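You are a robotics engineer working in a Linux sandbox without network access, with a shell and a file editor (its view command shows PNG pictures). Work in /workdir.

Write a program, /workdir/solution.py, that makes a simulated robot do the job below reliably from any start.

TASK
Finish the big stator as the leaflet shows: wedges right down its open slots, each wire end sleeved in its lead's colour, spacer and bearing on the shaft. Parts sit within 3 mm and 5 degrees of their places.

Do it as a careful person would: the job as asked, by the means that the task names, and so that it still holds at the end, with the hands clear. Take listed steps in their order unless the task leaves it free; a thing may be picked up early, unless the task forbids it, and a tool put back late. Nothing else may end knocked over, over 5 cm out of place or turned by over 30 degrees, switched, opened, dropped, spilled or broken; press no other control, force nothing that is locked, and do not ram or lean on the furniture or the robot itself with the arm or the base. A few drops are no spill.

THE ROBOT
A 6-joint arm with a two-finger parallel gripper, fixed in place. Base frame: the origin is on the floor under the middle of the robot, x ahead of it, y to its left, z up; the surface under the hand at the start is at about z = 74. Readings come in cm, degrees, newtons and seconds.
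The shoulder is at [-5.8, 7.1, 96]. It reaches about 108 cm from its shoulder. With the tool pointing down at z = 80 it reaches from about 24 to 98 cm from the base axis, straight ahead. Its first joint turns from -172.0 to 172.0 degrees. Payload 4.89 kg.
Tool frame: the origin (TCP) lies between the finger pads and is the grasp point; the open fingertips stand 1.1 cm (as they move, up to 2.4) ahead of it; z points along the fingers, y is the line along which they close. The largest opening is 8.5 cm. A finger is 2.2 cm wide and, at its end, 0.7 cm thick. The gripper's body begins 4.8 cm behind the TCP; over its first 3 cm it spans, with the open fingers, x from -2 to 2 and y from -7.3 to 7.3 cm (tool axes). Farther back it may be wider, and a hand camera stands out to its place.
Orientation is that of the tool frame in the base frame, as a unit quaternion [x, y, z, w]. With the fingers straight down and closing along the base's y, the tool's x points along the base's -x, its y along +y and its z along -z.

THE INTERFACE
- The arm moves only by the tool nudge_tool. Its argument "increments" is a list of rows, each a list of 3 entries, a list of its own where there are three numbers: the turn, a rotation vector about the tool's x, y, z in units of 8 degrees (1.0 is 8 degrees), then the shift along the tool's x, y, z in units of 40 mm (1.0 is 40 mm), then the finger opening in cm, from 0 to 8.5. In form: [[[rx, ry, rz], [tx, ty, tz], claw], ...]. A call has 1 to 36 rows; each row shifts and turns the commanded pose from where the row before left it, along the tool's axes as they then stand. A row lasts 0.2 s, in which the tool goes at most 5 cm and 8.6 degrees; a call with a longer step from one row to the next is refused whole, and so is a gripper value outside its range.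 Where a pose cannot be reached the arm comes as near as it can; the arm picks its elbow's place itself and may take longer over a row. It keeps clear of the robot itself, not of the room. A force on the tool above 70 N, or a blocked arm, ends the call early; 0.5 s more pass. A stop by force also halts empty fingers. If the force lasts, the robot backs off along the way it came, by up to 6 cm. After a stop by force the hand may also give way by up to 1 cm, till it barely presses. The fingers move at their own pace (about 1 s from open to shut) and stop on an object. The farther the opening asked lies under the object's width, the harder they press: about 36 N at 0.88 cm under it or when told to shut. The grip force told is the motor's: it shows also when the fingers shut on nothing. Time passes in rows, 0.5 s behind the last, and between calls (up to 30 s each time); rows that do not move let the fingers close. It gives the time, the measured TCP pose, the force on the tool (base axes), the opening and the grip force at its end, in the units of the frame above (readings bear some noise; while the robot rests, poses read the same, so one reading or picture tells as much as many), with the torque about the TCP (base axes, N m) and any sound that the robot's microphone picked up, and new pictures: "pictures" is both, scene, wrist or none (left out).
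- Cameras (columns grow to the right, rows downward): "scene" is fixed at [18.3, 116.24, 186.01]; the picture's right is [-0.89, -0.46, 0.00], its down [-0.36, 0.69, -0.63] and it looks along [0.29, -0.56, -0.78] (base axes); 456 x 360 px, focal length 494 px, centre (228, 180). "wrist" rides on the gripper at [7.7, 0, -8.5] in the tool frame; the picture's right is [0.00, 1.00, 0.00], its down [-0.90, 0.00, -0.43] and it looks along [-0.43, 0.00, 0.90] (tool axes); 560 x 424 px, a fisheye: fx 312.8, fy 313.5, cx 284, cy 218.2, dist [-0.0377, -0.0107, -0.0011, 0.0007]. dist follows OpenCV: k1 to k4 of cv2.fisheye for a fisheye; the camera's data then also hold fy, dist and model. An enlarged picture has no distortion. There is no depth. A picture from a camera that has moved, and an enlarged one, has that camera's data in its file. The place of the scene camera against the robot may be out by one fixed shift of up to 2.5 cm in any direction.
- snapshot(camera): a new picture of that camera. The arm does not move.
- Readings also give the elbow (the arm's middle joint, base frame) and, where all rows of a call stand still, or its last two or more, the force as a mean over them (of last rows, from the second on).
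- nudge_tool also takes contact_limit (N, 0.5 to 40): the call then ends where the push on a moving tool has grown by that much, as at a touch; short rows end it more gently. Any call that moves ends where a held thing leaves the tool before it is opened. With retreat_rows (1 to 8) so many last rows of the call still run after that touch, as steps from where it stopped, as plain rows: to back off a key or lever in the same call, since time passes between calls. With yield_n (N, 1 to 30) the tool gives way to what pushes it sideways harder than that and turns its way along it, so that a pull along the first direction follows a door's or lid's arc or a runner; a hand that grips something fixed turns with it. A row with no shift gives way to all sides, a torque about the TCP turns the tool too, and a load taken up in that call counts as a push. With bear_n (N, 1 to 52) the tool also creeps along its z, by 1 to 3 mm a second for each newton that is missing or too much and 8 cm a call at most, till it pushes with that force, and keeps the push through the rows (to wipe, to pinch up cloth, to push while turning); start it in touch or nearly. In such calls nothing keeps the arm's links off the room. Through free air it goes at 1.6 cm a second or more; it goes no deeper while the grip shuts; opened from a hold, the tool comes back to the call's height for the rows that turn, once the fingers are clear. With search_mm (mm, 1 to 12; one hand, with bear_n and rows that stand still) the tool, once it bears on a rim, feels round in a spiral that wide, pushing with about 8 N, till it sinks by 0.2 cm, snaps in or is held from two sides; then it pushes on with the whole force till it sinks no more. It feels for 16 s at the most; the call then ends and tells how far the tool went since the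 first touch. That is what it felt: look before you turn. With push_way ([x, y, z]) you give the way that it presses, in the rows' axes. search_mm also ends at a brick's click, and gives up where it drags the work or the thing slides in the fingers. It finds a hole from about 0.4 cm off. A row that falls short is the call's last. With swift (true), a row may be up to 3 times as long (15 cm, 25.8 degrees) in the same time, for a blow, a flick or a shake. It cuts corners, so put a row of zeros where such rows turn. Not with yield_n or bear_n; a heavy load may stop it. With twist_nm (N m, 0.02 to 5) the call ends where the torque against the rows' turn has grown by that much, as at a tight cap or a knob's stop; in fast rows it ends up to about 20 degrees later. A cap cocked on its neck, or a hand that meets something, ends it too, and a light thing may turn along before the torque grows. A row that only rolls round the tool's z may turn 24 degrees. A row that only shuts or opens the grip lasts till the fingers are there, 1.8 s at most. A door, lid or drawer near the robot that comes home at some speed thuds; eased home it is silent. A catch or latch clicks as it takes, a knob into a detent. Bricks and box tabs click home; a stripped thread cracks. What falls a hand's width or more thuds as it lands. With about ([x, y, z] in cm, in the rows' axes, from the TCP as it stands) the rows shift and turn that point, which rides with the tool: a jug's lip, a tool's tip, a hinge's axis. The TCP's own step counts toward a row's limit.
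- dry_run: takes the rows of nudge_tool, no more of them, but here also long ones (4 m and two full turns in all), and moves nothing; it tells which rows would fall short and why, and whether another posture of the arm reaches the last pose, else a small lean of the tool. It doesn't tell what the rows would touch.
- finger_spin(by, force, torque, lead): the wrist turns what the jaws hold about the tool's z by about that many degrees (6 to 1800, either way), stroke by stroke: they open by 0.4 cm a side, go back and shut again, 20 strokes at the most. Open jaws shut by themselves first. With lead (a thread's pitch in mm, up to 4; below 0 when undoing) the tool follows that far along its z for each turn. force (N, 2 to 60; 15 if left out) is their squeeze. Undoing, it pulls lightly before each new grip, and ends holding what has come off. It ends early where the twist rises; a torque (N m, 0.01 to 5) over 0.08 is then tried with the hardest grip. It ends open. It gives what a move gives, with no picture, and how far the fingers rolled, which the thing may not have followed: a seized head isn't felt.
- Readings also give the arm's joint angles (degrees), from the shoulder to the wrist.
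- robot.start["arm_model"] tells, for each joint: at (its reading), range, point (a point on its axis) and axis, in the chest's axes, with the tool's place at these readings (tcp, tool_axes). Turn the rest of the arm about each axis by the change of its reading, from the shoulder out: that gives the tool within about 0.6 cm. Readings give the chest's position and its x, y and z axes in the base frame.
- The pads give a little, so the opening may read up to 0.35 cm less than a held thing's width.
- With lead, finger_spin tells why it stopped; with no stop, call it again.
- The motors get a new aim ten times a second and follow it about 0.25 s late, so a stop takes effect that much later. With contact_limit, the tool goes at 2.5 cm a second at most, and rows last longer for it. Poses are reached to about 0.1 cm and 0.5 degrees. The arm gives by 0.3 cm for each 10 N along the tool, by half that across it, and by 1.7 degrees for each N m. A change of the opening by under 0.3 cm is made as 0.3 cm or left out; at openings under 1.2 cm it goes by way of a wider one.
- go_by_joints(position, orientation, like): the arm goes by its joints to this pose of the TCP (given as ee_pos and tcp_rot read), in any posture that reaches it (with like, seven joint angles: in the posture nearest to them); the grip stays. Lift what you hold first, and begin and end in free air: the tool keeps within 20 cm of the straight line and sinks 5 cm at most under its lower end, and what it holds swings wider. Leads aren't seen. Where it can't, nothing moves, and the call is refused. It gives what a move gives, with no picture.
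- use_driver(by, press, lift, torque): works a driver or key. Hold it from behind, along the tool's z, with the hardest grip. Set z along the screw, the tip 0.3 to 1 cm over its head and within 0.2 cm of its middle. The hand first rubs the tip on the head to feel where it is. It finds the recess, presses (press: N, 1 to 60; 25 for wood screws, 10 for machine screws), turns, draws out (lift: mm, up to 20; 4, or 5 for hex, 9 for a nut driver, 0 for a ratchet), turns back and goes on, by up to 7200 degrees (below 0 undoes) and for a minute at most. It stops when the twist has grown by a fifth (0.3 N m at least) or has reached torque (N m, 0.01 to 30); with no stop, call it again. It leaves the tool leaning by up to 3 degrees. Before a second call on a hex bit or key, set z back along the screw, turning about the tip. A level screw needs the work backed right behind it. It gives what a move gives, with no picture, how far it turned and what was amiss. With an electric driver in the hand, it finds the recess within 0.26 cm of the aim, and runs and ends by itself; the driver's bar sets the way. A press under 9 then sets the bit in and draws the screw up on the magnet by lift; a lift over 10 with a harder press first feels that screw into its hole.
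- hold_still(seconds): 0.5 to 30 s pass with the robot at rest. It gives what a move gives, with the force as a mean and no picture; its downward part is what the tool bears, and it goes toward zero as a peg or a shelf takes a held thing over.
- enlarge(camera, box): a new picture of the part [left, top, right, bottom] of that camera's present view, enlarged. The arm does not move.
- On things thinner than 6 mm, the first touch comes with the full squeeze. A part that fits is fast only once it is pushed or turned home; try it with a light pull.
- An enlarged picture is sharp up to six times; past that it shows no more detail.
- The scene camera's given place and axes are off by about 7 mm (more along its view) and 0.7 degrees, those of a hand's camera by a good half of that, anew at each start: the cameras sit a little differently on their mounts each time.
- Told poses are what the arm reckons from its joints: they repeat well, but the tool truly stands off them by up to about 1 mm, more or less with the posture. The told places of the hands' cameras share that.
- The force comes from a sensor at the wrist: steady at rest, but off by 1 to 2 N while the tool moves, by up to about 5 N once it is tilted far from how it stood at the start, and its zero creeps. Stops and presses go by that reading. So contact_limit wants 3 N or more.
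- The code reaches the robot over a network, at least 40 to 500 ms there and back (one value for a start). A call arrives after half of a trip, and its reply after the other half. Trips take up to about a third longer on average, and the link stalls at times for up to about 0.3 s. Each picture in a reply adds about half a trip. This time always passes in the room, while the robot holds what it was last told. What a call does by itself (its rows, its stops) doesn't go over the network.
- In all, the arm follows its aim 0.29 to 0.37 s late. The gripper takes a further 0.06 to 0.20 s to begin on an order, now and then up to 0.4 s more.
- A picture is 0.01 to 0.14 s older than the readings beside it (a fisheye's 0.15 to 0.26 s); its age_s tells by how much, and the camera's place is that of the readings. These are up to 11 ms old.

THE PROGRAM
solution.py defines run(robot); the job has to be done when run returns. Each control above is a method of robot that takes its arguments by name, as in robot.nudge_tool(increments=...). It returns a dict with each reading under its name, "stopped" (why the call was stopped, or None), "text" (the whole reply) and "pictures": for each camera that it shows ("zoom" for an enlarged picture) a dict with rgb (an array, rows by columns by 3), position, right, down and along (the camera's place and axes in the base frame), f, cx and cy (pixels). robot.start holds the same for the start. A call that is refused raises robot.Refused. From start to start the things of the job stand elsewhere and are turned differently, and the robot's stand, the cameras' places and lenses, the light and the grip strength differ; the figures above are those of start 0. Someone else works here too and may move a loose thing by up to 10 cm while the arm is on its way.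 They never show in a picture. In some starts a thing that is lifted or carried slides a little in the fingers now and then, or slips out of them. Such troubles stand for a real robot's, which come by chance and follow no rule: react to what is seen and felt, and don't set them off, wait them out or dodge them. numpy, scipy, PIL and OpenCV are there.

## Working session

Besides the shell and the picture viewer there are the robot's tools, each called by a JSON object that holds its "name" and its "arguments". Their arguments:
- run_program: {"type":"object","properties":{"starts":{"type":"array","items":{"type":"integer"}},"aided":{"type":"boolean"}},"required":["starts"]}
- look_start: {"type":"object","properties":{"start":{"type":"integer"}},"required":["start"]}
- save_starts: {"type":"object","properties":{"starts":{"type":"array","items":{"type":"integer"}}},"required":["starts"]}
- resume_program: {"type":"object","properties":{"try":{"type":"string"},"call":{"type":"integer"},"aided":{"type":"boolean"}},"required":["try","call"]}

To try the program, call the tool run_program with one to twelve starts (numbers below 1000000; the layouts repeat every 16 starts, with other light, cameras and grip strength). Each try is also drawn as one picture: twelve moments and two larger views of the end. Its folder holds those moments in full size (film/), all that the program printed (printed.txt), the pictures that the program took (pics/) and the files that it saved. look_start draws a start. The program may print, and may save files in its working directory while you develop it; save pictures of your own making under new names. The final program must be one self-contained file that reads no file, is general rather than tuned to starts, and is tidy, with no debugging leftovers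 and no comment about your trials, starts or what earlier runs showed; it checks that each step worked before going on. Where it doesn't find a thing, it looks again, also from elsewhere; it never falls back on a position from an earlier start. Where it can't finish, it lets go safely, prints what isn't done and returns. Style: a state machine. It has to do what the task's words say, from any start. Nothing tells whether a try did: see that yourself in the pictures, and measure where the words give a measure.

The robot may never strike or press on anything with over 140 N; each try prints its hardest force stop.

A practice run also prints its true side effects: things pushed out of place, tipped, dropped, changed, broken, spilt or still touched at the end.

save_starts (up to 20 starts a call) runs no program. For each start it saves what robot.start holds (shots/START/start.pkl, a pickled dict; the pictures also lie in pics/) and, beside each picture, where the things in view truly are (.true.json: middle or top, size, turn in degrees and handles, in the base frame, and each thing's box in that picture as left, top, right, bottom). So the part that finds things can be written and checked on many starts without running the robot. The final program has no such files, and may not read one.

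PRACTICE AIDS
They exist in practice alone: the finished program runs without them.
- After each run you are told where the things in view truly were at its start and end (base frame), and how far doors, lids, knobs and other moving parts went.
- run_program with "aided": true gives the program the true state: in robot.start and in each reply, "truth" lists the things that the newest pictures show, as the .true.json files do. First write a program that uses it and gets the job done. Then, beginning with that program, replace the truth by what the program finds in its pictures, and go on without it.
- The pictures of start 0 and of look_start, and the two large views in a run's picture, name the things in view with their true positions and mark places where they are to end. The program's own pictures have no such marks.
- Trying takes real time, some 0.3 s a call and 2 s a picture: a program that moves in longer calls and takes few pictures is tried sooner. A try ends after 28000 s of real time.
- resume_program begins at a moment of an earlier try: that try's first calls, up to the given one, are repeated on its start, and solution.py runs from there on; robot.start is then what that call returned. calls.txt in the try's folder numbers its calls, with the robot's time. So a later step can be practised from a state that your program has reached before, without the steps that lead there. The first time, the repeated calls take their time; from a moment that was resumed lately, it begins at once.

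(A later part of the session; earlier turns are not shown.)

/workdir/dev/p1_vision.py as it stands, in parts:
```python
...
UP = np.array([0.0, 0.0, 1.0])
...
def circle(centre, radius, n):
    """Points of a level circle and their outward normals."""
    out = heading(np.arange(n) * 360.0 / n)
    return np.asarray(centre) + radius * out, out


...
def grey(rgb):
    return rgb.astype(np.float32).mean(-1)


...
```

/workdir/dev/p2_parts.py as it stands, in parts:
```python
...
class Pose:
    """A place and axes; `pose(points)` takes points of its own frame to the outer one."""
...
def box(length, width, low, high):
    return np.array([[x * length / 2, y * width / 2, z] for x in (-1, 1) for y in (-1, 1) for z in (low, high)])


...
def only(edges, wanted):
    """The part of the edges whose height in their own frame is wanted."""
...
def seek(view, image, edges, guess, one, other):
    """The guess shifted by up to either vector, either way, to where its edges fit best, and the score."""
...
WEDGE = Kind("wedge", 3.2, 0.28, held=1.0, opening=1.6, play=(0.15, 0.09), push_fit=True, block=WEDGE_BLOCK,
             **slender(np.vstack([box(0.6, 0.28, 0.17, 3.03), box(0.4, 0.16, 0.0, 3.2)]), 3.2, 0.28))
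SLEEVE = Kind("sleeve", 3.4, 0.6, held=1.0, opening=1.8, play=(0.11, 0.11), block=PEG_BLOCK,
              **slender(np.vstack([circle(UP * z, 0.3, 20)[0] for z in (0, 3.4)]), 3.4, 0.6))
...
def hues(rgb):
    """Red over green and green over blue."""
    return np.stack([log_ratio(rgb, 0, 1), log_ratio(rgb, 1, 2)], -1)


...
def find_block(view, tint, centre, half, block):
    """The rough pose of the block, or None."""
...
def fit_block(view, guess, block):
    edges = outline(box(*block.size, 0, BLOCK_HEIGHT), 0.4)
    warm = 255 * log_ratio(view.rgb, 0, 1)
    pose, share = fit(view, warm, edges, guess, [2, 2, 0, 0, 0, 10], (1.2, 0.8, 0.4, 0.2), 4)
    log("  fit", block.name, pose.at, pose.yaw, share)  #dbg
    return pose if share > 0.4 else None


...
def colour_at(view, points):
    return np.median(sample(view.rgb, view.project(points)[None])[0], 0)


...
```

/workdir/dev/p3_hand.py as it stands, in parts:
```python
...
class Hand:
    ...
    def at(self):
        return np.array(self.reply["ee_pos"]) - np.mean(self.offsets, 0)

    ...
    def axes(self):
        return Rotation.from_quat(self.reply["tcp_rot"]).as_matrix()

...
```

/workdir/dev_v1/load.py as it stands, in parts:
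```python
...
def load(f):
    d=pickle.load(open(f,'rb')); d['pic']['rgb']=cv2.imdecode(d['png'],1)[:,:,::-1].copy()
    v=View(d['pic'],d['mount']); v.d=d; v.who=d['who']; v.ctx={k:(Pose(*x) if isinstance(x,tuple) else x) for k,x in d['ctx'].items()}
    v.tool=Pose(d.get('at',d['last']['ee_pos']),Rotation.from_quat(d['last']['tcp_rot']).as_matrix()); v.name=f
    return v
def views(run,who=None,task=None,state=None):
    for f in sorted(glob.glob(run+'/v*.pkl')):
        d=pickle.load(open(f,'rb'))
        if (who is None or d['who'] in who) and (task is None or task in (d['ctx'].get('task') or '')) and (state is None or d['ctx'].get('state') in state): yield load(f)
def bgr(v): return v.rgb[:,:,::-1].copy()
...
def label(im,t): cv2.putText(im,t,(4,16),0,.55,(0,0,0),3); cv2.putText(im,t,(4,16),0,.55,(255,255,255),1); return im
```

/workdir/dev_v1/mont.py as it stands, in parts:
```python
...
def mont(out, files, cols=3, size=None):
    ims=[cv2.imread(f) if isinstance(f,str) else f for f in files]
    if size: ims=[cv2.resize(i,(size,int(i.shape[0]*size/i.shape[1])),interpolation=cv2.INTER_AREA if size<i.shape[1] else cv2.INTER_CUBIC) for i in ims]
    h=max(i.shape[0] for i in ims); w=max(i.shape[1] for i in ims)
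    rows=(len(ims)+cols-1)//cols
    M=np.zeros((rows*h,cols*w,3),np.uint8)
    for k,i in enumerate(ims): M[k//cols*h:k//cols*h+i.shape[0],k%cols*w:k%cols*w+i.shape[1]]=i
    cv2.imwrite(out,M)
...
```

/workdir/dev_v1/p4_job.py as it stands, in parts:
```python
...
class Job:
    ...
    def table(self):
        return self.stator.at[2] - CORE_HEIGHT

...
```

{"name": "run_program", "arguments": {"starts": [27,28,29,30,31,32], "aided": true}}

```text
start 27: the program ran to its end; ended at 1978 s after 891 calls; force stops 0; side effects: none; picture: runs/022_start27/film.png
truly, at the start (base frame, cm): red sleeve middle [46.1, -32.4, 77.3], turned -90.0 degrees; blue sleeve middle [46.0, -40.0, 77.3], turned -90.0 degrees; yellow sleeve middle [46.1, -28.6, 77.3], turned -90.0 degrees; black sleeve middle [46.1, -36.2, 77.3], turned -90.0 degrees; brass spacer middle [69.0, -34.6, 74.5], turned 104.0 degrees; sealed bearing middle [62.1, -35.0, 74.6], turned 69.0 degrees; slotted wedge block middle [63.5, 4.5, 74.8], turned -74.0 degrees
truly, at the end (base frame, cm): slot wedge middle [64.5, -16.9, 79.9], turned -90.0 degrees; slot wedge middle [58.8, -20.2, 79.9], turned -30.0 degrees; slot wedge middle [61.2, -17.8, 79.9], turned -60.0 degrees; slot wedge middle [64.5, -30.1, 79.9], turned -90.0 degrees; slot wedge middle [57.9, -23.5, 79.9], turned -180.0 degrees; red sleeve middle [63.4, -19.4, 82.9], turned -8.0 degrees; blue sleeve middle [60.4, -22.9, 81.5], turned -164.0 degrees; yellow sleeve middle [46.2, -28.6, 77.3], turned -90.0 degrees; black sleeve middle [63.4, -27.7, 82.9], turned -15.0 degrees; sealed bearing middle [64.5, -23.5, 83.4], turned 46.0 degrees; big unfinished stator middle [64.5, -23.5, 82.1], turned -90.0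 degrees; sleeve peg block middle [46.2, -34.3, 75.5], turned -90.0 degrees; slotted wedge block middle [63.5, 4.5, 74.8], turned -74.0 degrees; stator leaflet middle [89.8, -28.2, 87.3], turned -86.0 degrees
wedge at 270 degrees: it isn't where it was
wedge at 270 degrees: it isn't where it was
wedge at 150 degrees: it isn't where it was
wedge at 180 degrees: it isn't where it was
wedge at 210 degrees: it isn't where it was
wedge at 240 degrees: it slipped out
wedge at 240 degrees: it slipped out
bearing: the arm was stopped on its way
bearing: it slipped out
blue sleeve: it slipped out
blue sleeve: it isn't where it was
blue sleeve: it isn't where it was
blue sleeve: it isn't where it was
blue sleeve: it isn't where it was
red sleeve: it slipped out
black sleeve: it slipped out
yellow sleeve: it isn't where it was
yellow sleeve: it isn't where it was
yellow sleeve: it isn't where it was
yellow sleeve: it isn't where it was
yellow sleeve: can't find it
yellow sleeve: it isn't where it was
yellow sleeve: it isn't where it was
yellow sleeve: it isn't where it was
yellow sleeve: can't find it
Not done: yellow sleeve

start 28: the program ran to its end; ended at 1022 s after 501 calls; force stops 0; side effects: none; picture: runs/022_start28/film.png
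truly, at the start (base frame, cm): slot wedge middle [60.4, 56.6, 76.2], turned -107.0 degrees; slot wedge middle [58.8, 68.4, 76.2], turned -107.0 degrees; slot wedge middle [57.8, 64.9, 76.2], turned -107.0 degrees; slot wedge middle [56.7, 61.5, 76.2], turned -107.0 degrees; slot wedge middle [55.6, 58.1, 76.2], turned -107.0 degrees; slot wedge middle [63.6, 66.9, 76.2], turned -107.0 degrees; slot wedge middle [62.5, 63.4, 76.2], turned -107.0 degrees; slot wedge middle [61.5, 60.0, 76.2], turned -107.0 degrees; red sleeve middle [68.1, 20.5, 77.3], turned -84.0 degrees; blue sleeve middle [68.9, 12.9, 77.3], turned -84.0 degrees; yellow sleeve middle [67.7, 24.3, 77.3], turned -84.0 degrees; black sleeve middle [68.5, 16.7, 77.3], turned -84.0 degrees; brass spacer middle [80.6, 30.1, 74.5], turned 166.0 degrees; sealed bearing middle [79.4, 19.4, 74.6], turned 41.0 degrees; sleeve peg block middle [68.3, 18.6, 75.5], turned -84.0 degrees; big unfinished stator middle [69.5, 36.5, 82.1], turned -90.0 degrees
truly, at the end (base frame, cm): slot wedge middle [62.9, 36.5, 79.9], turned 0.0 degrees; slot wedge middle [63.8, 39.8, 79.9], turned -30.0 degrees; slot wedge middle [66.2, 30.8, 79.9], turned -120.0 degrees; slot wedge middle [69.5, 43.2, 79.9], turned -90.0 degrees; slot wedge middle [72.8, 42.2, 79.9], turned -120.0 degrees; slot wedge middle [63.8, 33.2, 79.9], turned -150.0 degrees; red sleeve middle [68.4, 40.7, 82.9], turned -165.0 degrees; blue sleeve middle [65.6, 38.4, 82.9], turned -115.0 degrees; yellow sleeve middle [65.6, 34.7, 82.9], turned -65.0 degrees; black sleeve middle [68.4, 32.4, 82.9], turned -15.0 degrees; sealed bearing middle [69.5, 36.5, 83.4], turned 44.0 degrees; big unfinished stator middle [69.5, 36.5, 82.1], turned -90.0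 degrees; sleeve peg block middle [68.3, 18.6, 75.5], turned -84.0 degrees; slotted wedge block middle [59.6, 62.5, 74.8], turned -107.0 degrees; stator leaflet middle [96.7, 30.8, 87.3], turned -94.0 degrees
The stator is finished.

start 29: the program ran to its end; ended at 1684 s after 815 calls; force stops 0; side effects: none; picture: runs/022_start29/film.png
truly, at the start (base frame, cm): slot wedge middle [67.4, 66.4, 76.2], turned -56.0 degrees; slot wedge middle [57.2, 72.5, 76.2], turned -56.0 degrees; slot wedge middle [59.2, 69.5, 76.2], turned -56.0 degrees; slot wedge middle [61.2, 66.5, 76.2], turned -56.0 degrees; slot wedge middle [63.3, 63.5, 76.2], turned -56.0 degrees; slot wedge middle [61.3, 75.3, 76.2], turned -56.0 degrees; slot wedge middle [63.4, 72.3, 76.2], turned -56.0 degrees; slot wedge middle [65.4, 69.3, 76.2], turned -56.0 degrees; red sleeve middle [62.4, 22.3, 77.3], turned -94.0 degrees; blue sleeve middle [61.9, 14.7, 77.3], turned -94.0 degrees; yellow sleeve middle [62.6, 26.1, 77.3], turned -94.0 degrees; black sleeve middle [62.1, 18.5, 77.3], turned -94.0 degrees; brass spacer middle [68.2, 32.4, 74.5], turned -82.0 degrees; sealed bearing middle [74.8, 23.2, 74.6], turned 21.0 degrees; sleeve peg block middle [62.2, 20.4, 75.5], turned -94.0 degrees
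truly, at the end (base frame, cm): slot wedge middle [57.8, 46.5, 79.9], turned 0.0 degrees; slot wedge middle [58.7, 43.2, 79.9], turned -150.0 degrees; slot wedge middle [64.5, 39.9, 79.9], turned -90.0 degrees; slot wedge middle [61.2, 40.8, 79.9], turned 60.0 degrees; red sleeve middle [63.3, 50.7, 82.9], turned -165.0 degrees; blue sleeve middle [60.5, 48.4, 82.9], turned -116.0 degrees; yellow sleeve middle [62.6, 26.1, 77.3], turned -94.0 degrees; black sleeve middle [63.3, 42.4, 82.9], turned -15.0 degrees; sealed bearing middle [64.5, 46.6, 83.4], turned 15.0 degrees; big unfinished stator middle [64.4, 46.5, 82.1], turned -90.0 degrees; sleeve peg block middle [62.2, 20.4, 75.5], turned -94.0 degrees; slotted wedge block middle [62.3, 69.4, 74.8], turned -56.0 degrees; stator leaflet middle [87.4, 52.6, 87.3], turned -80.0 degrees
wedge at 270 degrees: it slipped out
wedge at 270 degrees: it slipped out
yellow sleeve: it isn't where it was
yellow sleeve: can't find it
yellow sleeve: it isn't where it was
yellow sleeve: it isn't where it was
yellow sleeve: it isn't where it was
yellow sleeve: it isn't where it was
yellow sleeve: can't find it
yellow sleeve: it isn't where it was
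Not done: yellow sleeve

start 30: the program ran to its end; ended at 1263 s after 529 calls; force stops 0; side effects: none; picture: runs/022_start30/film.png
truly, at the start (base frame, cm): red sleeve middle [56.6, 19.6, 77.3], turned -59.0 degrees; blue sleeve middle [60.5, 13.1, 77.3], turned -59.0 degrees; yellow sleeve middle [54.7, 22.9, 77.3], turned -59.0 degrees; black sleeve middle [58.5, 16.3, 77.3], turned -59.0 degrees; brass spacer middle [72.0, 25.4, 74.5], turned -25.0 degrees; sealed bearing middle [73.8, 12.0, 74.6], turned 102.0 degrees
truly, at the end (base frame, cm): slot wedge middle [58.8, 39.8, 79.9], turned -30.0 degrees; slot wedge middle [57.9, 36.5, 79.9], turned 0.0 degrees; slot wedge middle [61.2, 30.8, 79.9], turned -120.0 degrees; slot wedge middle [58.8, 33.2, 79.9], turned -150.0 degrees; slot wedge middle [67.8, 42.2, 79.9], turned -120.0 degrees; slot wedge middle [64.5, 43.1, 79.9], turned -90.0 degrees; red sleeve middle [63.4, 40.6, 82.9], turned -165.0 degrees; blue sleeve middle [60.7, 38.3, 82.9], turned -115.0 degrees; yellow sleeve middle [60.6, 34.7, 82.9], turned -65.0 degrees; black sleeve middle [63.3, 32.4, 82.9], turned -15.0 degrees; sealed bearing middle [64.5, 36.5, 83.4], turned 105.0 degrees; big unfinished stator middle [64.5, 36.5, 82.1], turned -90.0 degrees; sleeve peg block middle [57.6, 18.0, 75.5], turned -59.0 degrees; slotted wedge block middle [59.7, 62.7, 74.8], turned -122.0 degrees; stator leaflet middle [90.3, 41.3, 87.3], turned -92.0 degrees
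yellow sleeve: it isn't where it was
yellow sleeve: it isn't where it was
The stator is finished.

start 31: the program ran to its end; ended at 1687 s after 758 calls; force stops 0; side effects: none; picture: runs/022_start31/film.png
truly, at the start (base frame, cm): slot wedge middle [53.3, 66.2, 76.2], turned -66.0 degrees; slot wedge middle [54.8, 62.9, 76.2], turned -66.0 degrees; red sleeve middle [47.9, 27.1, 77.3], turned -93.0 degrees; blue sleeve middle [47.5, 19.5, 77.3], turned -93.0 degrees; yellow sleeve middle [48.1, 30.9, 77.3], turned -93.0 degrees; black sleeve middle [47.7, 23.3, 77.3], turned -93.0 degrees; brass spacer middle [57.2, 23.2, 74.5], turned 120.0 degrees; sealed bearing middle [80.5, 18.0, 74.6], turned -155.0 degrees; big unfinished stator middle [64.5, 41.5, 82.1], turned -90.0 degrees; sleeve peg block middle [47.8, 25.2, 75.5], turned -93.0 degrees; slotted wedge block middle [57.8, 62.3, 74.8], turned -66.0 degrees
truly, at the end (base frame, cm): slot wedge middle [58.8, 38.2, 79.9], turned -150.0 degrees; slot wedge middle [57.9, 41.5, 79.9], turned 0.0 degrees; slot wedge middle [61.2, 35.8, 79.9], turned -120.0 degrees; slot wedge middle [67.8, 47.2, 79.9], turned -120.0 degrees; slot wedge middle [61.2, 47.2, 79.9], turned -60.0 degrees; slot wedge middle [64.5, 34.9, 79.9], turned -90.0 degrees; red sleeve middle [63.5, 45.7, 82.9], turned -165.0 degrees; blue sleeve middle [60.6, 43.3, 82.9], turned -115.0 degrees; yellow sleeve middle [48.1, 30.9, 77.3], turned -93.0 degrees; black sleeve middle [63.3, 37.4, 82.9], turned -16.0 degrees; sealed bearing middle [64.5, 41.5, 83.4], turned 153.0 degrees; big unfinished stator middle [64.5, 41.5, 82.1], turned -90.0 degrees; sleeve peg block middle [47.8, 25.2, 75.5], turned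 -93.0 degrees; slotted wedge block middle [57.8, 62.3, 74.8], turned -66.0 degrees; stator leaflet middle [88.1, 47.0, 87.3], turned -102.0 degrees
yellow sleeve: it isn't where it was
yellow sleeve: it isn't where it was
yellow sleeve: it isn't where it was
yellow sleeve: it isn't where it was
yellow sleeve: it isn't where it was
yellow sleeve: it isn't where it was
yellow sleeve: it isn't where it was
yellow sleeve: it isn't where it was
yellow sleeve: it isn't where it was
yellow sleeve: it isn't where it was
yellow sleeve: it isn't where it was
yellow sleeve: it isn't where it was
yellow sleeve: it isn't where it was
yellow sleeve: it isn't where it was
yellow sleeve: it isn't where it was
yellow sleeve: it isn't where it was
Not done: yellow sleeve

start 32: the program ran to its end; ended at 1552 s after 717 calls; force stops 0; side effects: none; picture: runs/022_start32/film.png
truly, at the start (base frame, cm): slot wedge middle [54.1, 73.1, 76.2], turned -93.0 degrees; slot wedge middle [53.9, 69.5, 76.2], turned -93.0 degrees; slot wedge middle [53.7, 65.9, 76.2], turned -93.0 degrees; slot wedge middle [53.5, 62.3, 76.2], turned -93.0 degrees; slot wedge middle [59.1, 72.8, 76.2], turned -93.0 degrees; slot wedge middle [58.9, 69.2, 76.2], turned -93.0 degrees; red sleeve middle [60.9, 31.6, 77.3], turned -89.0 degrees; blue sleeve middle [61.0, 24.0, 77.3], turned -89.0 degrees; yellow sleeve middle [60.9, 35.4, 77.3], turned -89.0 degrees; brass spacer middle [77.8, 39.5, 74.5], turned 85.0 degrees; sealed bearing middle [69.8, 28.7, 74.6], turned 85.0 degrees; big unfinished stator middle [64.5, 46.5, 82.1], turned -90.0 degrees; sleeve peg block middle [60.9, 29.7, 75.5], turned -89.0 degrees; slotted wedge block middle [56.3, 67.6, 74.8], turned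 -93.0 degrees
truly, at the end (base frame, cm): slot wedge middle [61.2, 40.8, 79.9], turned -120.0 degrees; slot wedge middle [61.2, 52.3, 79.9], turned -60.0 degrees; slot wedge middle [58.8, 43.2, 79.9], turned -150.0 degrees; slot wedge middle [64.5, 39.9, 79.9], turned -90.0 degrees; slot wedge middle [64.5, 53.2, 79.9], turned -90.0 degrees; red sleeve middle [60.9, 31.6, 77.3], turned -89.0 degrees; blue sleeve middle [43.8, 47.2, 75.7], turned -66.0 degrees; yellow sleeve middle [60.9, 35.4, 77.3], turned -89.0 degrees; black sleeve middle [61.0, 27.8, 77.3], turned -89.0 degrees; sealed bearing middle [64.5, 46.5, 83.4], turned -55.0 degrees; big unfinished stator middle [64.5, 46.5, 82.1], turned -90.0 degrees; sleeve peg block middle [60.9, 29.7, 75.5], turned -89.0 degrees; slotted wedge block middle [56.3, 67.6, 74.8], turned -93.0 degrees; stator leaflet middle [91.6, 38.8, 87.3], turned -90.0 degrees
bearing: it slipped out
bearing: it slipped out
blue sleeve: it slipped out
blue sleeve: it isn't where it was
blue sleeve: it isn't where it was
blue sleeve: it isn't where it was
blue sleeve: it isn't where it was
blue sleeve: it isn't where it was
blue sleeve: it isn't where it was
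blue sleeve: it isn't where it was
blue sleeve: it isn't where it was
blue sleeve: it isn't where it was
blue sleeve: it isn't where it was
blue sleeve: it isn't where it was
blue sleeve: it isn't where it was
blue sleeve: it isn't where it was
blue sleeve: it isn't where it was
Not done: blue sleeve, red sleeve, black sleeve, yellow sleeve
```

```bash
cd /workdir; for s in 27 29 32; do echo == $s; grep -E "^STATE (pick|insert)|truth|RETRY" runs/022_start$s/log.txt | awk '/^STATE/{printf "\n%s %s%s%s:", $2,$3,$4,$5; next}{gsub(/ +/," "); printf "%s",$0}' | awk '{ if ($0 ~ /insert/) printf " ||%s", substr($0,index($0,":")+1); else printf "\n%s",$0 }' | grep -v "isn't where" | cut -c1-200; done
```

```text
== 27


pick wedgeat60: truth [-0.08 -0.04 -0.07] tilt 0 yaw -74.00 || truth [-0.09 -0.06 -0.08] tilt 1 yaw -120.00
pick wedgeat90: truth [-0.16 -0.04 -0.12] tilt 0 yaw -74.00 || truth [-0.07 -0.04 -0.1 ] tilt 0 yaw -90.00
pick wedgeat120: truth [-0.17 -0.08 -0.13] tilt 0 yaw -74.00 || truth [-0.09 0.05 -0.13] tilt 0 yaw -60.00
pick wedgeat270: truth [-0.15 -0.08 -0.14] tilt 0 yaw -74.00 || truth [-0.15 0.03 -0.16] tilt 0 yaw -90.00
pick wedgeat150: truth [-0.16 -0.01 -0.11] tilt 0 yaw -74.00 || truth [-0.07 0.05 -0.17] tilt 0 yaw -30.00
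pick wedgeat180: truth [-0.15 -0.07 -0.11] tilt 0 yaw -74.00 || truth [-0.02 -0.16 -0.14] tilt 0 yaw 180.00
pick wedgeat210: truth [-0.09 -0.04 -0.11] tilt 0 yaw -74.00 || truth [-0.02 -0.13 -0.13] tilt 0 yaw -150.00
pick wedgeat240: truth [-0.13 -0.09 -0.09] tilt 0 yaw -74.00RETRY it slipped out truth [ 0.02 -0.14 -0.2 ] tilt 90 yaw 158.00RETRY it slipped out truth [ 0.07 -0.12 -0.27] tilt 90 yaw -58.00 || truth 
pick spacer: truth [-0.08 0.14 -0.05] tilt 0 yaw 104.00 || truth [-0.16 -0.01 -0.08] tilt 1 yaw 11.00
pick bearing: truth [-0.13 0.14 -0.1 ] tilt 0 yaw 69.00RETRY the arm was stopped on its way
pick bearing: truth [-0.11 0.08 -0.16] tilt 0 yaw 75.00RETRY it slipped out
pick bearing: truth [-0.16 -0.1 -0.11] tilt 0 yaw 3.00 || truth [-0.19 -0.08 -0.14] tilt 1 yaw 46.00
pick redsleeve: truth [-0.17 0.01 -0.08] tilt 0 yaw -90.00RETRY it slipped out truth [-0.1 -0.14 -0.13] tilt 90 yaw -13.00 || truth [-0.1 -0.08 -0.28] tilt 1 yaw -8.00
pick blacksleeve:RETRY it slipped out
== 29


pick wedgeat60: truth [-0.11 0.08 -0.02] tilt 0 yaw -56.00 || truth [-0.11 -0.05 -0.05] tilt 0 yaw -120.00
pick wedgeat90: truth [-0.1 0.05 0.01] tilt 0 yaw -56.00 || truth [-0.13 0. 0.02] tilt 0 yaw -90.00
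pick wedgeat120: truth [-0.1 0.16 -0.05] tilt 0 yaw -55.00 || truth [-0.14 0.13 -0.03] tilt 0 yaw -60.00
pick wedgeat270: truth [-0.17 0.09 0.01] tilt 0 yaw -56.00RETRY it slipped out
pick wedgeat270:RETRY it slipped out
pick wedgeat270: truth [-0.13 0.08 -0.02] tilt 0 yaw -56.00 || truth [-0.14 0.02 -0.04] tilt 0 yaw -90.00
pick wedgeat150: truth [-0.04 0.1 0. ] tilt 0 yaw -56.00 || truth [-0.02 0.19 -0.04] tilt 0 yaw -30.00
pick wedgeat180: truth [-0.09 0.07 0.02] tilt 0 yaw -56.00 || truth [-0. 0.19 -0.04] tilt 0 yaw 0.00
pick wedgeat210: truth [-0.13 0.13 0.03] tilt 0 yaw -56.00 || truth [-0.1 -0.11 -0.06] tilt 0 yaw -150.00 truth [ 0. 0.03 -0.04] tilt 90 yaw -108.00 || truth [ 0.12 0.06 -0.12] tilt 179 yaw 60.00
pick spacer: truth [-0.05 0.13 0.02] tilt 0 yaw -82.00 || truth [-0.17 0.01 -0.01] tilt 0 yaw -148.00
pick bearing: truth [-0.16 0.04 0.07] tilt 0 yaw 22.00 || truth [-0.21 -0.04 -0.43] tilt 0 yaw 15.00
pick bluesleeve: truth [-0.19 0.03 0.02] tilt 0 yaw -94.00 || truth [-0.22 -0.03 0. ] tilt 0 yaw -115.00
pick redsleeve: truth [-0.2 0.02 0.03] tilt 0 yaw -94.00 || truth [-0.11 -0.2 0.02] tilt 1 yaw -165.00
== 32


pick wedgeat60: truth [ 0.17 -0.02 0.04] tilt 0 yaw -94.00 || truth [0.12 0.04 0.02] tilt 0 yaw -120.00
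pick wedgeat90: truth [ 0.16 -0. 0.04] tilt 0 yaw -93.00 || truth [ 0.11 -0.03 0. ] tilt 0 yaw -90.00
pick wedgeat120: truth [ 0.19 -0.04 0.06] tilt 0 yaw -93.00 || truth [ 0.15 -0.1 0.04] tilt 0 yaw -60.00
pick wedgeat270: truth [0.13 0.02 0.04] tilt 0 yaw -93.00 || truth [ 0.13 -0.05 0.08] tilt 0 yaw -90.00
pick wedgeat150: truth [ 0.19 -0.06 0.02] tilt 0 yaw -93.00 || truth [ 0.11 -0.1 0.01] tilt 0 yaw -30.00
pick wedgeat180: truth [ 0.19 -0.05 0.04] tilt 0 yaw -94.00 || truth [-0.02 -0.15 -0. ] tilt 0 yaw 0.00
pick wedgeat210: truth [ 0.13 -0.05 0.05] tilt 0 yaw -93.00 || truth [ 0.12 0.02 -0. ] tilt 0 yaw -150.00
pick wedgeat240: truth [0.11 0.01 0.09] tilt 0 yaw -94.00 || truth [ 0.14 -0.01 0.1 ] tilt 0 yaw -120.00
pick spacer: truth [ 0.08 -0.06 0.09] tilt 0 yaw 85.00 || truth [ 0.11 -0.04 0.07] tilt 1 yaw 68.00
pick bearing: truth [ 0.11 -0.07 -0.02] tilt 0 yaw 88.00RETRY it slipped out
pick bearing: truth [-0.1 -0.07 -2.27] tilt 0 yaw 72.00 ||RETRY it slipped out
pick bearing: truth [-0.15 -0.12 0.01] tilt 0 yaw 72.00 || truth [ 0.01 -0.11 0.09] tilt 0 yaw -55.00
```

```bash
cd /workdir; for s in 27 29 30 31 32; do echo == $s; grep -E "^STATE (pick|gather|lay_down|check|search)|^  part|^  check|RETRY|^  touched|^  grasp|^  missed|^  inserted" runs/022_start$s/log.txt | awk '/^STATE/{printf "\n%s %s%s%s:", $2,$3,$4,$5; next}{gsub(/ +/," "); printf "%s",$0}' | grep -E "RETRY|check|gather|lay|missed" | sed 's/np.float64//' | uniq | cut -c1-170 | head -16; done
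```

```text
== 27
pick wedgeat270: part [67.49 0. 74.71] [ 0.07 -0.03 0. ] 0.00 15.61 0RETRY it isn't where it was
pick wedgeat270: part [67.5 0.02 74.71] [0.02 0.1 0. ] 0.00 15.54 0RETRY it isn't where it was
pick wedgeat150: part [67.51 0.02 74.71] [ 0.07 -0.03 0. ] 0.00 15.62 0RETRY it isn't where it was
pick wedgeat180: part [67.49 0.03 74.71] [0.09 0.01 0. ] 0.00 15.60 0RETRY it isn't where it was
pick wedgeat210: part [67.5 0.03 74.71] [ 0.07 -0.01 0. ] 0.00 15.61 0RETRY it isn't where it was
pick wedgeat240: part [67.54 0.04 74.71] [0.12 0. 0. ] 0.75 15.64 0RETRY it slipped out
gather wedgeat240: grasp 0 ((0.6841903116034375), 0.6) 103.76 60.00 1.80 touched -0.03RETRY it slipped out
gather wedgeat240: grasp 0 ((0.8195755068863348), 0.6) 32.61 60.00 1.80 touched -0.03 inserted 0.04
check spacer: check [-0.02 0.05 0. ] 0.41
pick bearing: part [ 62.22 -34.92 74.11] [0.12 0.06 0. ] 0.85 60.61 0RETRY the arm was stopped on its way
pick bearing: part [ 62.25 -35.33 74.11] [0.12 0.05 0. ] 0.84 60.33 0RETRY it slipped out
pick bluesleeve: part [ 46.16 -39.98 75.71] [0.02 0.01 0. ] 0.83 -0.49 0RETRY it slipped out
gather bluesleeve: grasp 0 ((0.19118224256639188), 0.6) 96.04 60.00 1.80RETRY it isn't where it was
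gather bluesleeve: grasp 27 ((0.016710169165474666), -0.2) 331.03 0 1.80RETRY it isn't where it was
gather bluesleeve: grasp 28 ((0.00751220685696484), -0.55) 330.99 0 1.10RETRY it isn't where it was
gather bluesleeve: grasp 18 ((0.23469324692403998), 0.6) 351.50 60.00 1.80RETRY it isn't where it was
== 29
pick wedgeat270: part [61.45 66.53 74.6 ] [0.02 0.05 0. ] 0.77 34.17 0RETRY it slipped out
pick wedgeat270: part [67.6 66.34 74.6 ] [0.02 0.03 0. ] 0.74 34.13 0RETRY it slipped out
gather wedgeat240: grasp 0 (1.2352300796721036, 0.6) 159.52 60.00 1.80 touched -0.03 inserted 0.03
check spacer: check [ 0. -0.03 0. ] 0.40
pick bearing: part [74.92 23.15 74. ] [0.1 0.03 0. ] 0.84 7.17 0 missed (0, 0) missed (0, 1) missed (0, -1) missed (1, 0) missed (-1, 0) missed (1, 1) missed (-1, -1) mis
check bluesleeve: check [-0.07 0.07 0. ] 0.72
check redsleeve: check [-0.04 0.04 0. ] 0.67
check blacksleeve: check [ 0.02 -0.1 0. ] 0.65
gather yellowsleeve: grasp 18 ((0.718905430459786), 0.6) 334.53 60.00 1.80RETRY it isn't where it was
search yellowsleeve:RETRY can't find it
gather yellowsleeve: grasp 9 ((0.4605174131883887), -0.2) 50.00 0 1.80RETRY it isn't where it was
gather yellowsleeve: grasp 27 ((0.8666389266952266), -0.2) 358.03 0 1.80RETRY it isn't where it was
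gather yellowsleeve: grasp 5 ((0.8672673403601706), -0.1) 32.32 0 1.80RETRY it isn't where it was
gather yellowsleeve: grasp 18 ((0.7613621901116945), 0.6) 334.72 60.00 1.80RETRY it isn't where it was
search yellowsleeve:RETRY can't find it
gather yellowsleeve: grasp 9 ((0.47877508100410976), -0.2) 49.67 0 1.80RETRY it isn't where it was
== 30
check spacer: check [-0.05 -0.02 0. ] 0.39
check bluesleeve: check [-0.01 0.02 0. ] 0.72
check redsleeve: check [-0.01 -0.02 0. ] 0.67
check blacksleeve: check [-0.05 -0. 0. ] 0.57
gather yellowsleeve: grasp 0 ((0.1886583958287411), 0.6) 144.68 60.00 1.80RETRY it isn't where it was
gather yellowsleeve: grasp 9 ((0.759169871715958), -0.2) 65.54 0 1.80RETRY it isn't where it was
check yellowsleeve: check [-0.03 -0.01 0. ] 0.69
== 31
check spacer: check [-0.03 0.02 0. ] 0.36
check bluesleeve: check [-0.01 0.02 0. ] 0.73
check redsleeve: check [0.03 0.02 0. ] 0.68
check blacksleeve: check [-0.07 -0.01 0. ] 0.66
gather yellowsleeve: grasp 9 ((0.24850234092084333), -0.2) 44.49 0 1.80RETRY it isn't where it was
gather yellowsleeve: grasp 9 ((0.1814371250282233), -0.2) 44.62 0 1.80RETRY it isn't where it was
gather yellowsleeve: grasp 9 ((0.7672395966033153), -0.2) 7.33 0 1.80RETRY it isn't where it was
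gather yellowsleeve: grasp 9 ((0.5084634790936456), -0.2) 25.81 0 1.80RETRY it isn't where it was
gather yellowsleeve: grasp 9 ((0.5461518257901586), -0.2) 45.37 0 1.80RETRY it isn't where it was
gather yellowsleeve: grasp 9 ((0.7678446488991368), -0.2) 7.66 0 1.80RETRY it isn't where it was
gather yellowsleeve: grasp 9 ((0.49621512891592223), -0.2) 25.69 0 1.80RETRY it isn't where it was
gather yellowsleeve: grasp 9 ((0.8632018632769605), -0.2) 44.61 0 1.80RETRY it isn't where it was
gather yellowsleeve: grasp 9 ((0.7676313441713024), -0.2) 7.53 0 1.80RETRY it isn't where it was
gather yellowsleeve: grasp 5 ((0.8970905059677005), -0.1) 26.86 0 1.80RETRY it isn't where it was
gather yellowsleeve: grasp 5 ((0.8601747182614052), -0.1) 46.04 0 1.80RETRY it isn't where it was
gather yellowsleeve: grasp 9 ((0.7677792697584569), -0.2) 7.64 0 1.80RETRY it isn't where it was
== 32
check spacer: check [-0.05 -0.03 0. ] 0.38
pick bearing: part [69.64 28.78 73.96] [0.15 0.08 0. ] 0.85 12.44 0RETRY it slipped out
pick bearing: part [68.16 34.6 73.96] [-0.04 0.06 0. ] 0.87 86.86 0RETRY it slipped out
pick bluesleeve: part [60.82 24.03 75.56] [0.03 0.06 0. ] 0.84 0.41 0RETRY it slipped out
gather bluesleeve: grasp 30 (1.4146216976784352, -0.39) 355.64 0 4.40RETRY it isn't where it was
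gather bluesleeve: grasp 29 (1.3916577402740753, -0.3) 343.10 0 4.40RETRY it isn't where it was
gather bluesleeve: grasp 7 ((0.40386920248766034), -0.2) 24.36 0 1.80 touched 0.04
lay_down bluesleeve:
gather bluesleeve: grasp 0 ((1.3927821122708772), 0.6) 67.92 60.00 1.80RETRY it isn't where it was
gather bluesleeve: grasp 0 ((1.300021704071647), 0.6) 51.79 60.00 1.80RETRY it isn't where it was
gather bluesleeve: grasp 0 (1.3733807556267537, 0.6) 106.24 60.00 1.80RETRY it isn't where it was
gather bluesleeve: grasp 1 (1.4901819259682836, -0.0) 35.22 0 1.80RETRY it isn't where it was
gather bluesleeve: grasp 0 ((1.3005640325384449), 0.6) 51.49 60.00 1.80RETRY it isn't where it was
gather bluesleeve: grasp 0 (1.3729701757755357, 0.6) 106.54 60.00 1.80RETRY it isn't where it was
gather bluesleeve: grasp 1 (1.4902762464975374, -0.0) 35.27 0 1.80RETRY it isn't where it was
gather bluesleeve: grasp 0 ((1.3004556890961758), 0.6) 51.55 60.00 1.80RETRY it isn't where it was
```

```bash
cd /workdir; cat > dev/t15.py <<'E'
exec(open('/workdir/dev/load.py').read())
ims=[]
for run,task,n in (('runs/022_start27','wedge at 270',2),('runs/022_start27','wedge at 150',1),('runs/022_start27','yellow',3),('runs/022_start29','yellow',2),('runs/022_start30','yellow',3),('runs/022_start31','yellow',1)):
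    for v in list(views(run,['see_part'],task,['pick']))[:n]:
        ims.append(label(bgr(v),run[-2:]+' '+v.name[-8:-4]+' '+task))
mont('/workdir/m.png',ims,6,320)
E
python3 dev/t15.py
```

```text
(no output)
```

View /workdir/m.png

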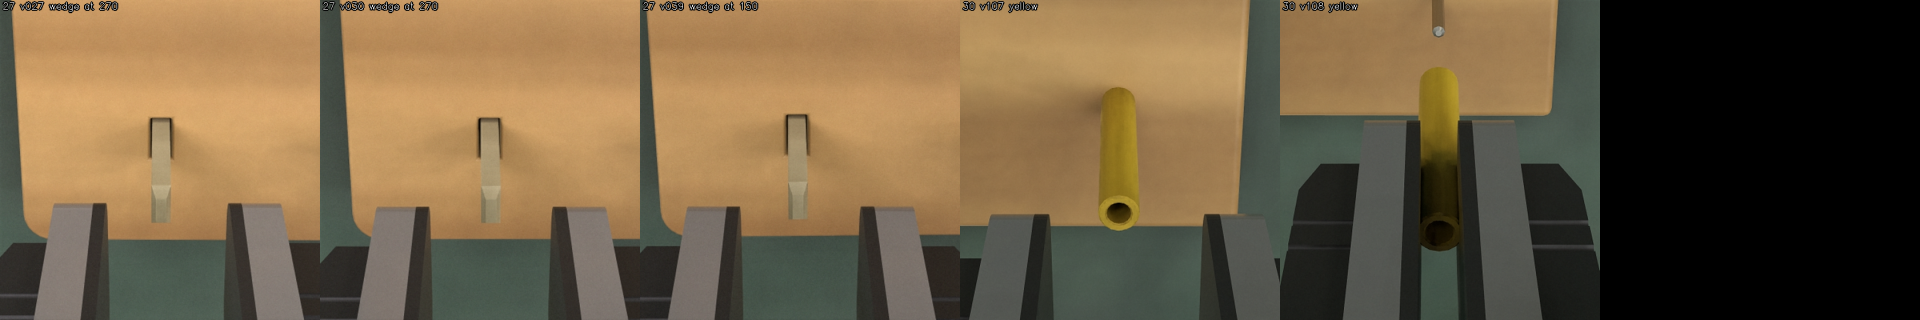

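```bash
cd /workdir
cat > dev/t15.py <<'E'
exec(open('/workdir/dev/load.py').read())
ims=[]
for run,task in (('runs/022_start27','blue'),('runs/022_start32','blue')):
    V=list(views(run,None,task,['gather','insert','check']))
    print([ (v.name[-7:-4],v.who) for v in V][:14])
    for v in (V[:3]+V[-3:] if '27' in run else V[:6]):
        ims.append(label(bgr(v),run[-2:]+' '+v.name[-8:-4]+' '+v.ctx['state']))
mont('/workdir/m.png',ims,6,320)
E
python3 dev/t15.py; grep -n -B3 -A12 "STATE gather blue" runs/022_start27/log.txt | grep -v "^[0-9]*-     " | tail -22 | cut -c1-150
```

```text
[('114', 'see_lying'), ('120', 'see_lying'), ('128', 'see_lying'), ('136', 'see_lying'), ('141', 'see_lying'), ('142', 'see_part'), ('143', 'see_stator'), ('144', 'see_part'), ('145', 'see_part')]
[('085', 'see_lying'), ('092', 'see_lying'), ('099', 'see_lying'), ('107', 'see_lying'), ('116', 'see_lying'), ('125', 'see_lying'), ('134', 'see_lying'), ('143', 'see_lying'), ('152', 'see_lying'), ('161', 'see_lying'), ('170', 'see_lying'), ('179', 'see_lying'), ('188', 'see_lying'), ('197', 'see_lying')]
1138-STATE choose blue sleeve
1139-STATE find blue sleeve
1142-  find peg block 0.96
--
1161-  bar 0.34 [ 48.9  -38.15  74.71]
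1163-  lying [ 48.9  -38.15  74.11] [ 49.13 -38.22  74.11] 171.50 0.90
1164:STATE gather blue sleeve
1165-  grasp 18 (np.float64(0.23469324692403998), 0.6) 351.50 60.00 1.80
1168-  lying [ 49.13 -38.22  74.11] None None 0.00
1169-RETRY it isn't where it was
1170-STATE recover blue sleeve
1172-STATE choose blue sleeve
1173-STATE find blue sleeve
1176-  find peg block 0.96
--
1185-  bar 0.47 [ 46.29 -37.77  76.31]
1187-  lying [ 46.29 -37.77  75.71] [ 46.23 -37.63  75.71] 92.54 0.67
1188:STATE gather blue sleeve
1189-  grasp 18 (np.float64(0.280849115535709), 0.6) 272.54 60.00 1.80
1192-  lying [ 46.23 -37.63  75.71] [ 46.29 -36.63  75.71] 94.84 0.71
1195-  settle 1 [-0.03 -0.   -0.03]
1197-  touched -0.01
```

View /workdir/m.png

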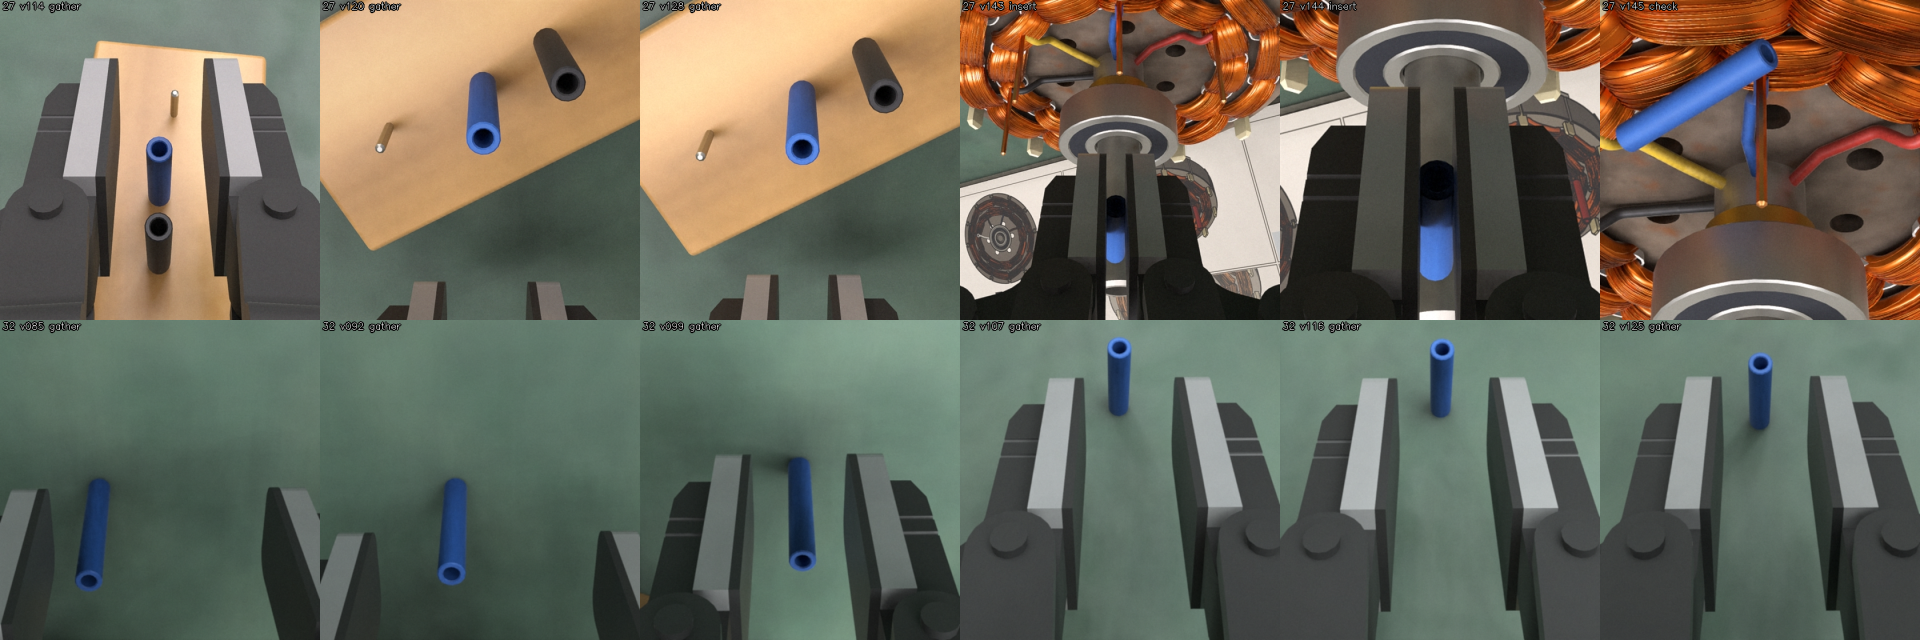

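```bash
cd /workdir
cat > dev/t16.py <<'E'
exec(open('/workdir/dev/load.py').read())
import re
out=[]
for run in sorted(glob.glob('runs/02[12]_start*')):
    seen={}
    for v in views(run,None,None,['find']):
        if v.dist is not None: last=v; continue
        t=v.ctx['task']; seen[t]=seen.get(t,0)+1
        if seen[t]>2: continue
        kind=SLEEVE if 'sleeve' in t else WEDGE; tint=v.ctx['tint']
        p=find_block(last,tint,np.r_[last.at[:2]+ (last.axes[:2,2]*(last.at[2]-74)/-last.axes[2,2]),v.ctx['stator'].at[2]-6.5],20,kind.block)
        p=fit_block(last,p,kind.block); p=fit_block(v,p,kind.block) or p
        top=only(kind.edges,lambda z:z>kind.height-1.5); row=[]
        for s in kind.block.stands:
            q=p@Pose(s); q,sc=seek(v,v.rgb,top,q,.15*q.axes[:,0],.15*q.axes[:,1])
            face = box(0.25, 0.06, kind.height, kind.height) if kind is WEDGE else circle(UP * kind.height, 0.24, 12)[0]
            c=colour_at(v,q(face)); g=colour_at(v,q(circle(UP*(kind.height-1.5),1.2,16)[0])); side=colour_at(v,q(np.outer(np.linspace(1.8,3.0,9),UP)))
            row.append((sc,c,g,side))
        out.append((run,t,tint,row,v.name,(p.at,p.axes)))
pickle.dump(out,open('/tmp/stands.pkl','wb'))
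E
python3 dev/t16.py; cat > dev/t17.py <<'E'
exec(open('/workdir/dev/load.py').read())
D=pickle.load(open('/tmp/stands.pkl','rb'))
for run,t,tint,row,name,p in D:
    if 'wedge' in t and ('150' in t or '240' in t): print(run[-2:],t[9:12],np.sort([r[0] for r in row])[::-1])
for run,t,tint,row,name,p in D:
    if t[:3] in('blu','yel'): print(run[-2:],t[:3],' | '.join('%.2f %5.2f %5.2f %3.0f'%(r[0],*(hues(r[1])-tint),grey(r[1])) for r in row),' wood',hues(row[0][2])-tint,'%.0f'%grey(row[0][2]))
E
python3 dev/t17.py
```

```text
18 150 [0.73 0.7  0.68 0.38 0.24 0.23 0.12 0.09]
18 240 [0.37 0.36 0.26 0.22 0.22 0.21 0.13 0.11]
18 240 [0.36 0.32 0.25 0.24 0.21 0.19 0.13 0.09]
27 150 [0.79 0.77 0.76 0.7  0.35 0.32 0.24 0.16]
27 150 [0.78 0.77 0.76 0.74 0.4  0.14 0.12 0.1 ]
27 240 [0.77 0.37 0.33 0.3  0.27 0.24 0.23 0.17]
27 240 [0.4  0.37 0.27 0.24 0.22 0.17 0.16 0.11]
28 150 [0.71 0.71 0.7  0.69 0.18 0.18 0.17 0.15]
28 240 [0.7  0.23 0.18 0.16 0.15 0.14 0.13 0.11]
29 150 [0.78 0.78 0.76 0.36 0.35 0.3  0.27 0.16]
29 240 [0.36 0.31 0.27 0.26 0.25 0.24 0.15 0.11]
30 150 [0.66 0.62 0.57 0.54 0.25 0.16 0.14 0.13]
30 240 [0.55 0.26 0.21 0.2  0.17 0.17 0.15 0.12]
31 150 [0.75 0.74 0.73 0.7  0.38 0.25 0.23 0.08]
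31 240 [0.7  0.38 0.28 0.26 0.22 0.17 0.1  0.1 ]
32 150 [0.75 0.75 0.75 0.71 0.18 0.17 0.16 0.14]
32 240 [0.75 0.24 0.18 0.17 0.16 0.14 0.11 0.11]
27 blu 0.91 -0.18 -0.49 144 | 0.95  0.19 -0.03  76 | 0.91  0.94  0.04 140 | 0.82  0.19  0.57 203  wood [0.36 0.23] 172
27 blu 0.15  0.35  0.27 172 | 0.95  0.22  0.01  74 | 0.91  0.89  0.10 129 | 0.80  0.25  0.58 188  wood [0.37 0.28] 164
27 yel 0.20  0.34  0.26 184 | 0.11  0.36  0.26 180 | 0.14  0.37  0.26 172 | 0.81  0.18  0.59 204  wood [0.36 0.25] 180
27 yel 0.15  0.35  0.28 179 | 0.15  0.35  0.28 174 | 0.16  0.36  0.29 170 | 0.80  0.24  0.62 193  wood [0.36 0.28] 170
28 blu 0.93 -0.10 -0.48 116 | 0.94  0.29  0.01  62 | 0.89  0.92  0.11 114 | 0.81  0.26  0.61 179  wood [0.35 0.3 ] 141
28 yel 0.13  0.36  0.31 152 | 0.14  0.36  0.31 146 | 0.13  0.36  0.33 144 | 0.82  0.26  0.66 169  wood [0.37 0.31] 142
29 blu 0.82  0.21  0.63 201 | 0.91  0.90  0.08 139 | 0.95  0.25 -0.01  83 | 0.93 -0.09 -0.44 153  wood [0.34 0.31] 167
29 yel 0.81  0.23  0.60 194 | 0.13  0.36  0.32 158 | 0.11  0.35  0.31 167 | 0.10  0.35  0.31 169  wood [0.35 0.3 ] 154
29 yel 0.87  0.21  0.58 185 | 0.11  0.36  0.30 149 | 0.15  0.36  0.28 153 | 0.10  0.35  0.29 161  wood [0.35 0.24] 151
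30 blu 0.93 -0.14 -0.52 122 | 0.95  0.21  0.01  60 | 0.89  0.94  0.04 124 | 0.83  0.25  0.68 192  wood [0.36 0.29] 140
30 yel 0.11  0.36  0.32 147 | 0.15  0.36  0.32 145 | 0.13  0.36  0.30 139 | 0.81  0.29  0.62 174  wood [0.36 0.32] 138
30 yel 0.07  0.36  0.31 151 | 0.12  0.37  0.29 145 | 0.08  0.36  0.28 144 | 0.84  0.26  0.57 192  wood [0.34 0.3 ] 151
31 blu 0.81  0.15  0.43 204 | 0.89  0.84  0.08 137 | 0.94  0.23  0.02  81 | 0.93 -0.10 -0.49 147  wood [0.34 0.29] 163
31 yel 0.80  0.17  0.50 195 | 0.09  0.34  0.30 167 | 0.11  0.33  0.29 172 | 0.08  0.32  0.31 177  wood [0.34 0.28] 165
31 yel 0.85  0.11  0.34 184 | 0.21  0.35  0.29 146 | 0.18  0.33  0.25 156 | 0.19  0.33  0.24 159  wood [0.33 0.23] 153
32 blu 0.93 -0.05 -0.45 160 | 0.95  0.25  0.06  90 | 0.91  0.88  0.07 145 | 0.83  0.19  0.58 206  wood [0.34 0.3 ] 184
32 blu 0.12  0.34  0.27 172 | 0.94  0.24  0.04  92 | 0.90  0.85  0.09 141 | 0.84  0.17  0.46 202  wood [0.33 0.28] 184
```

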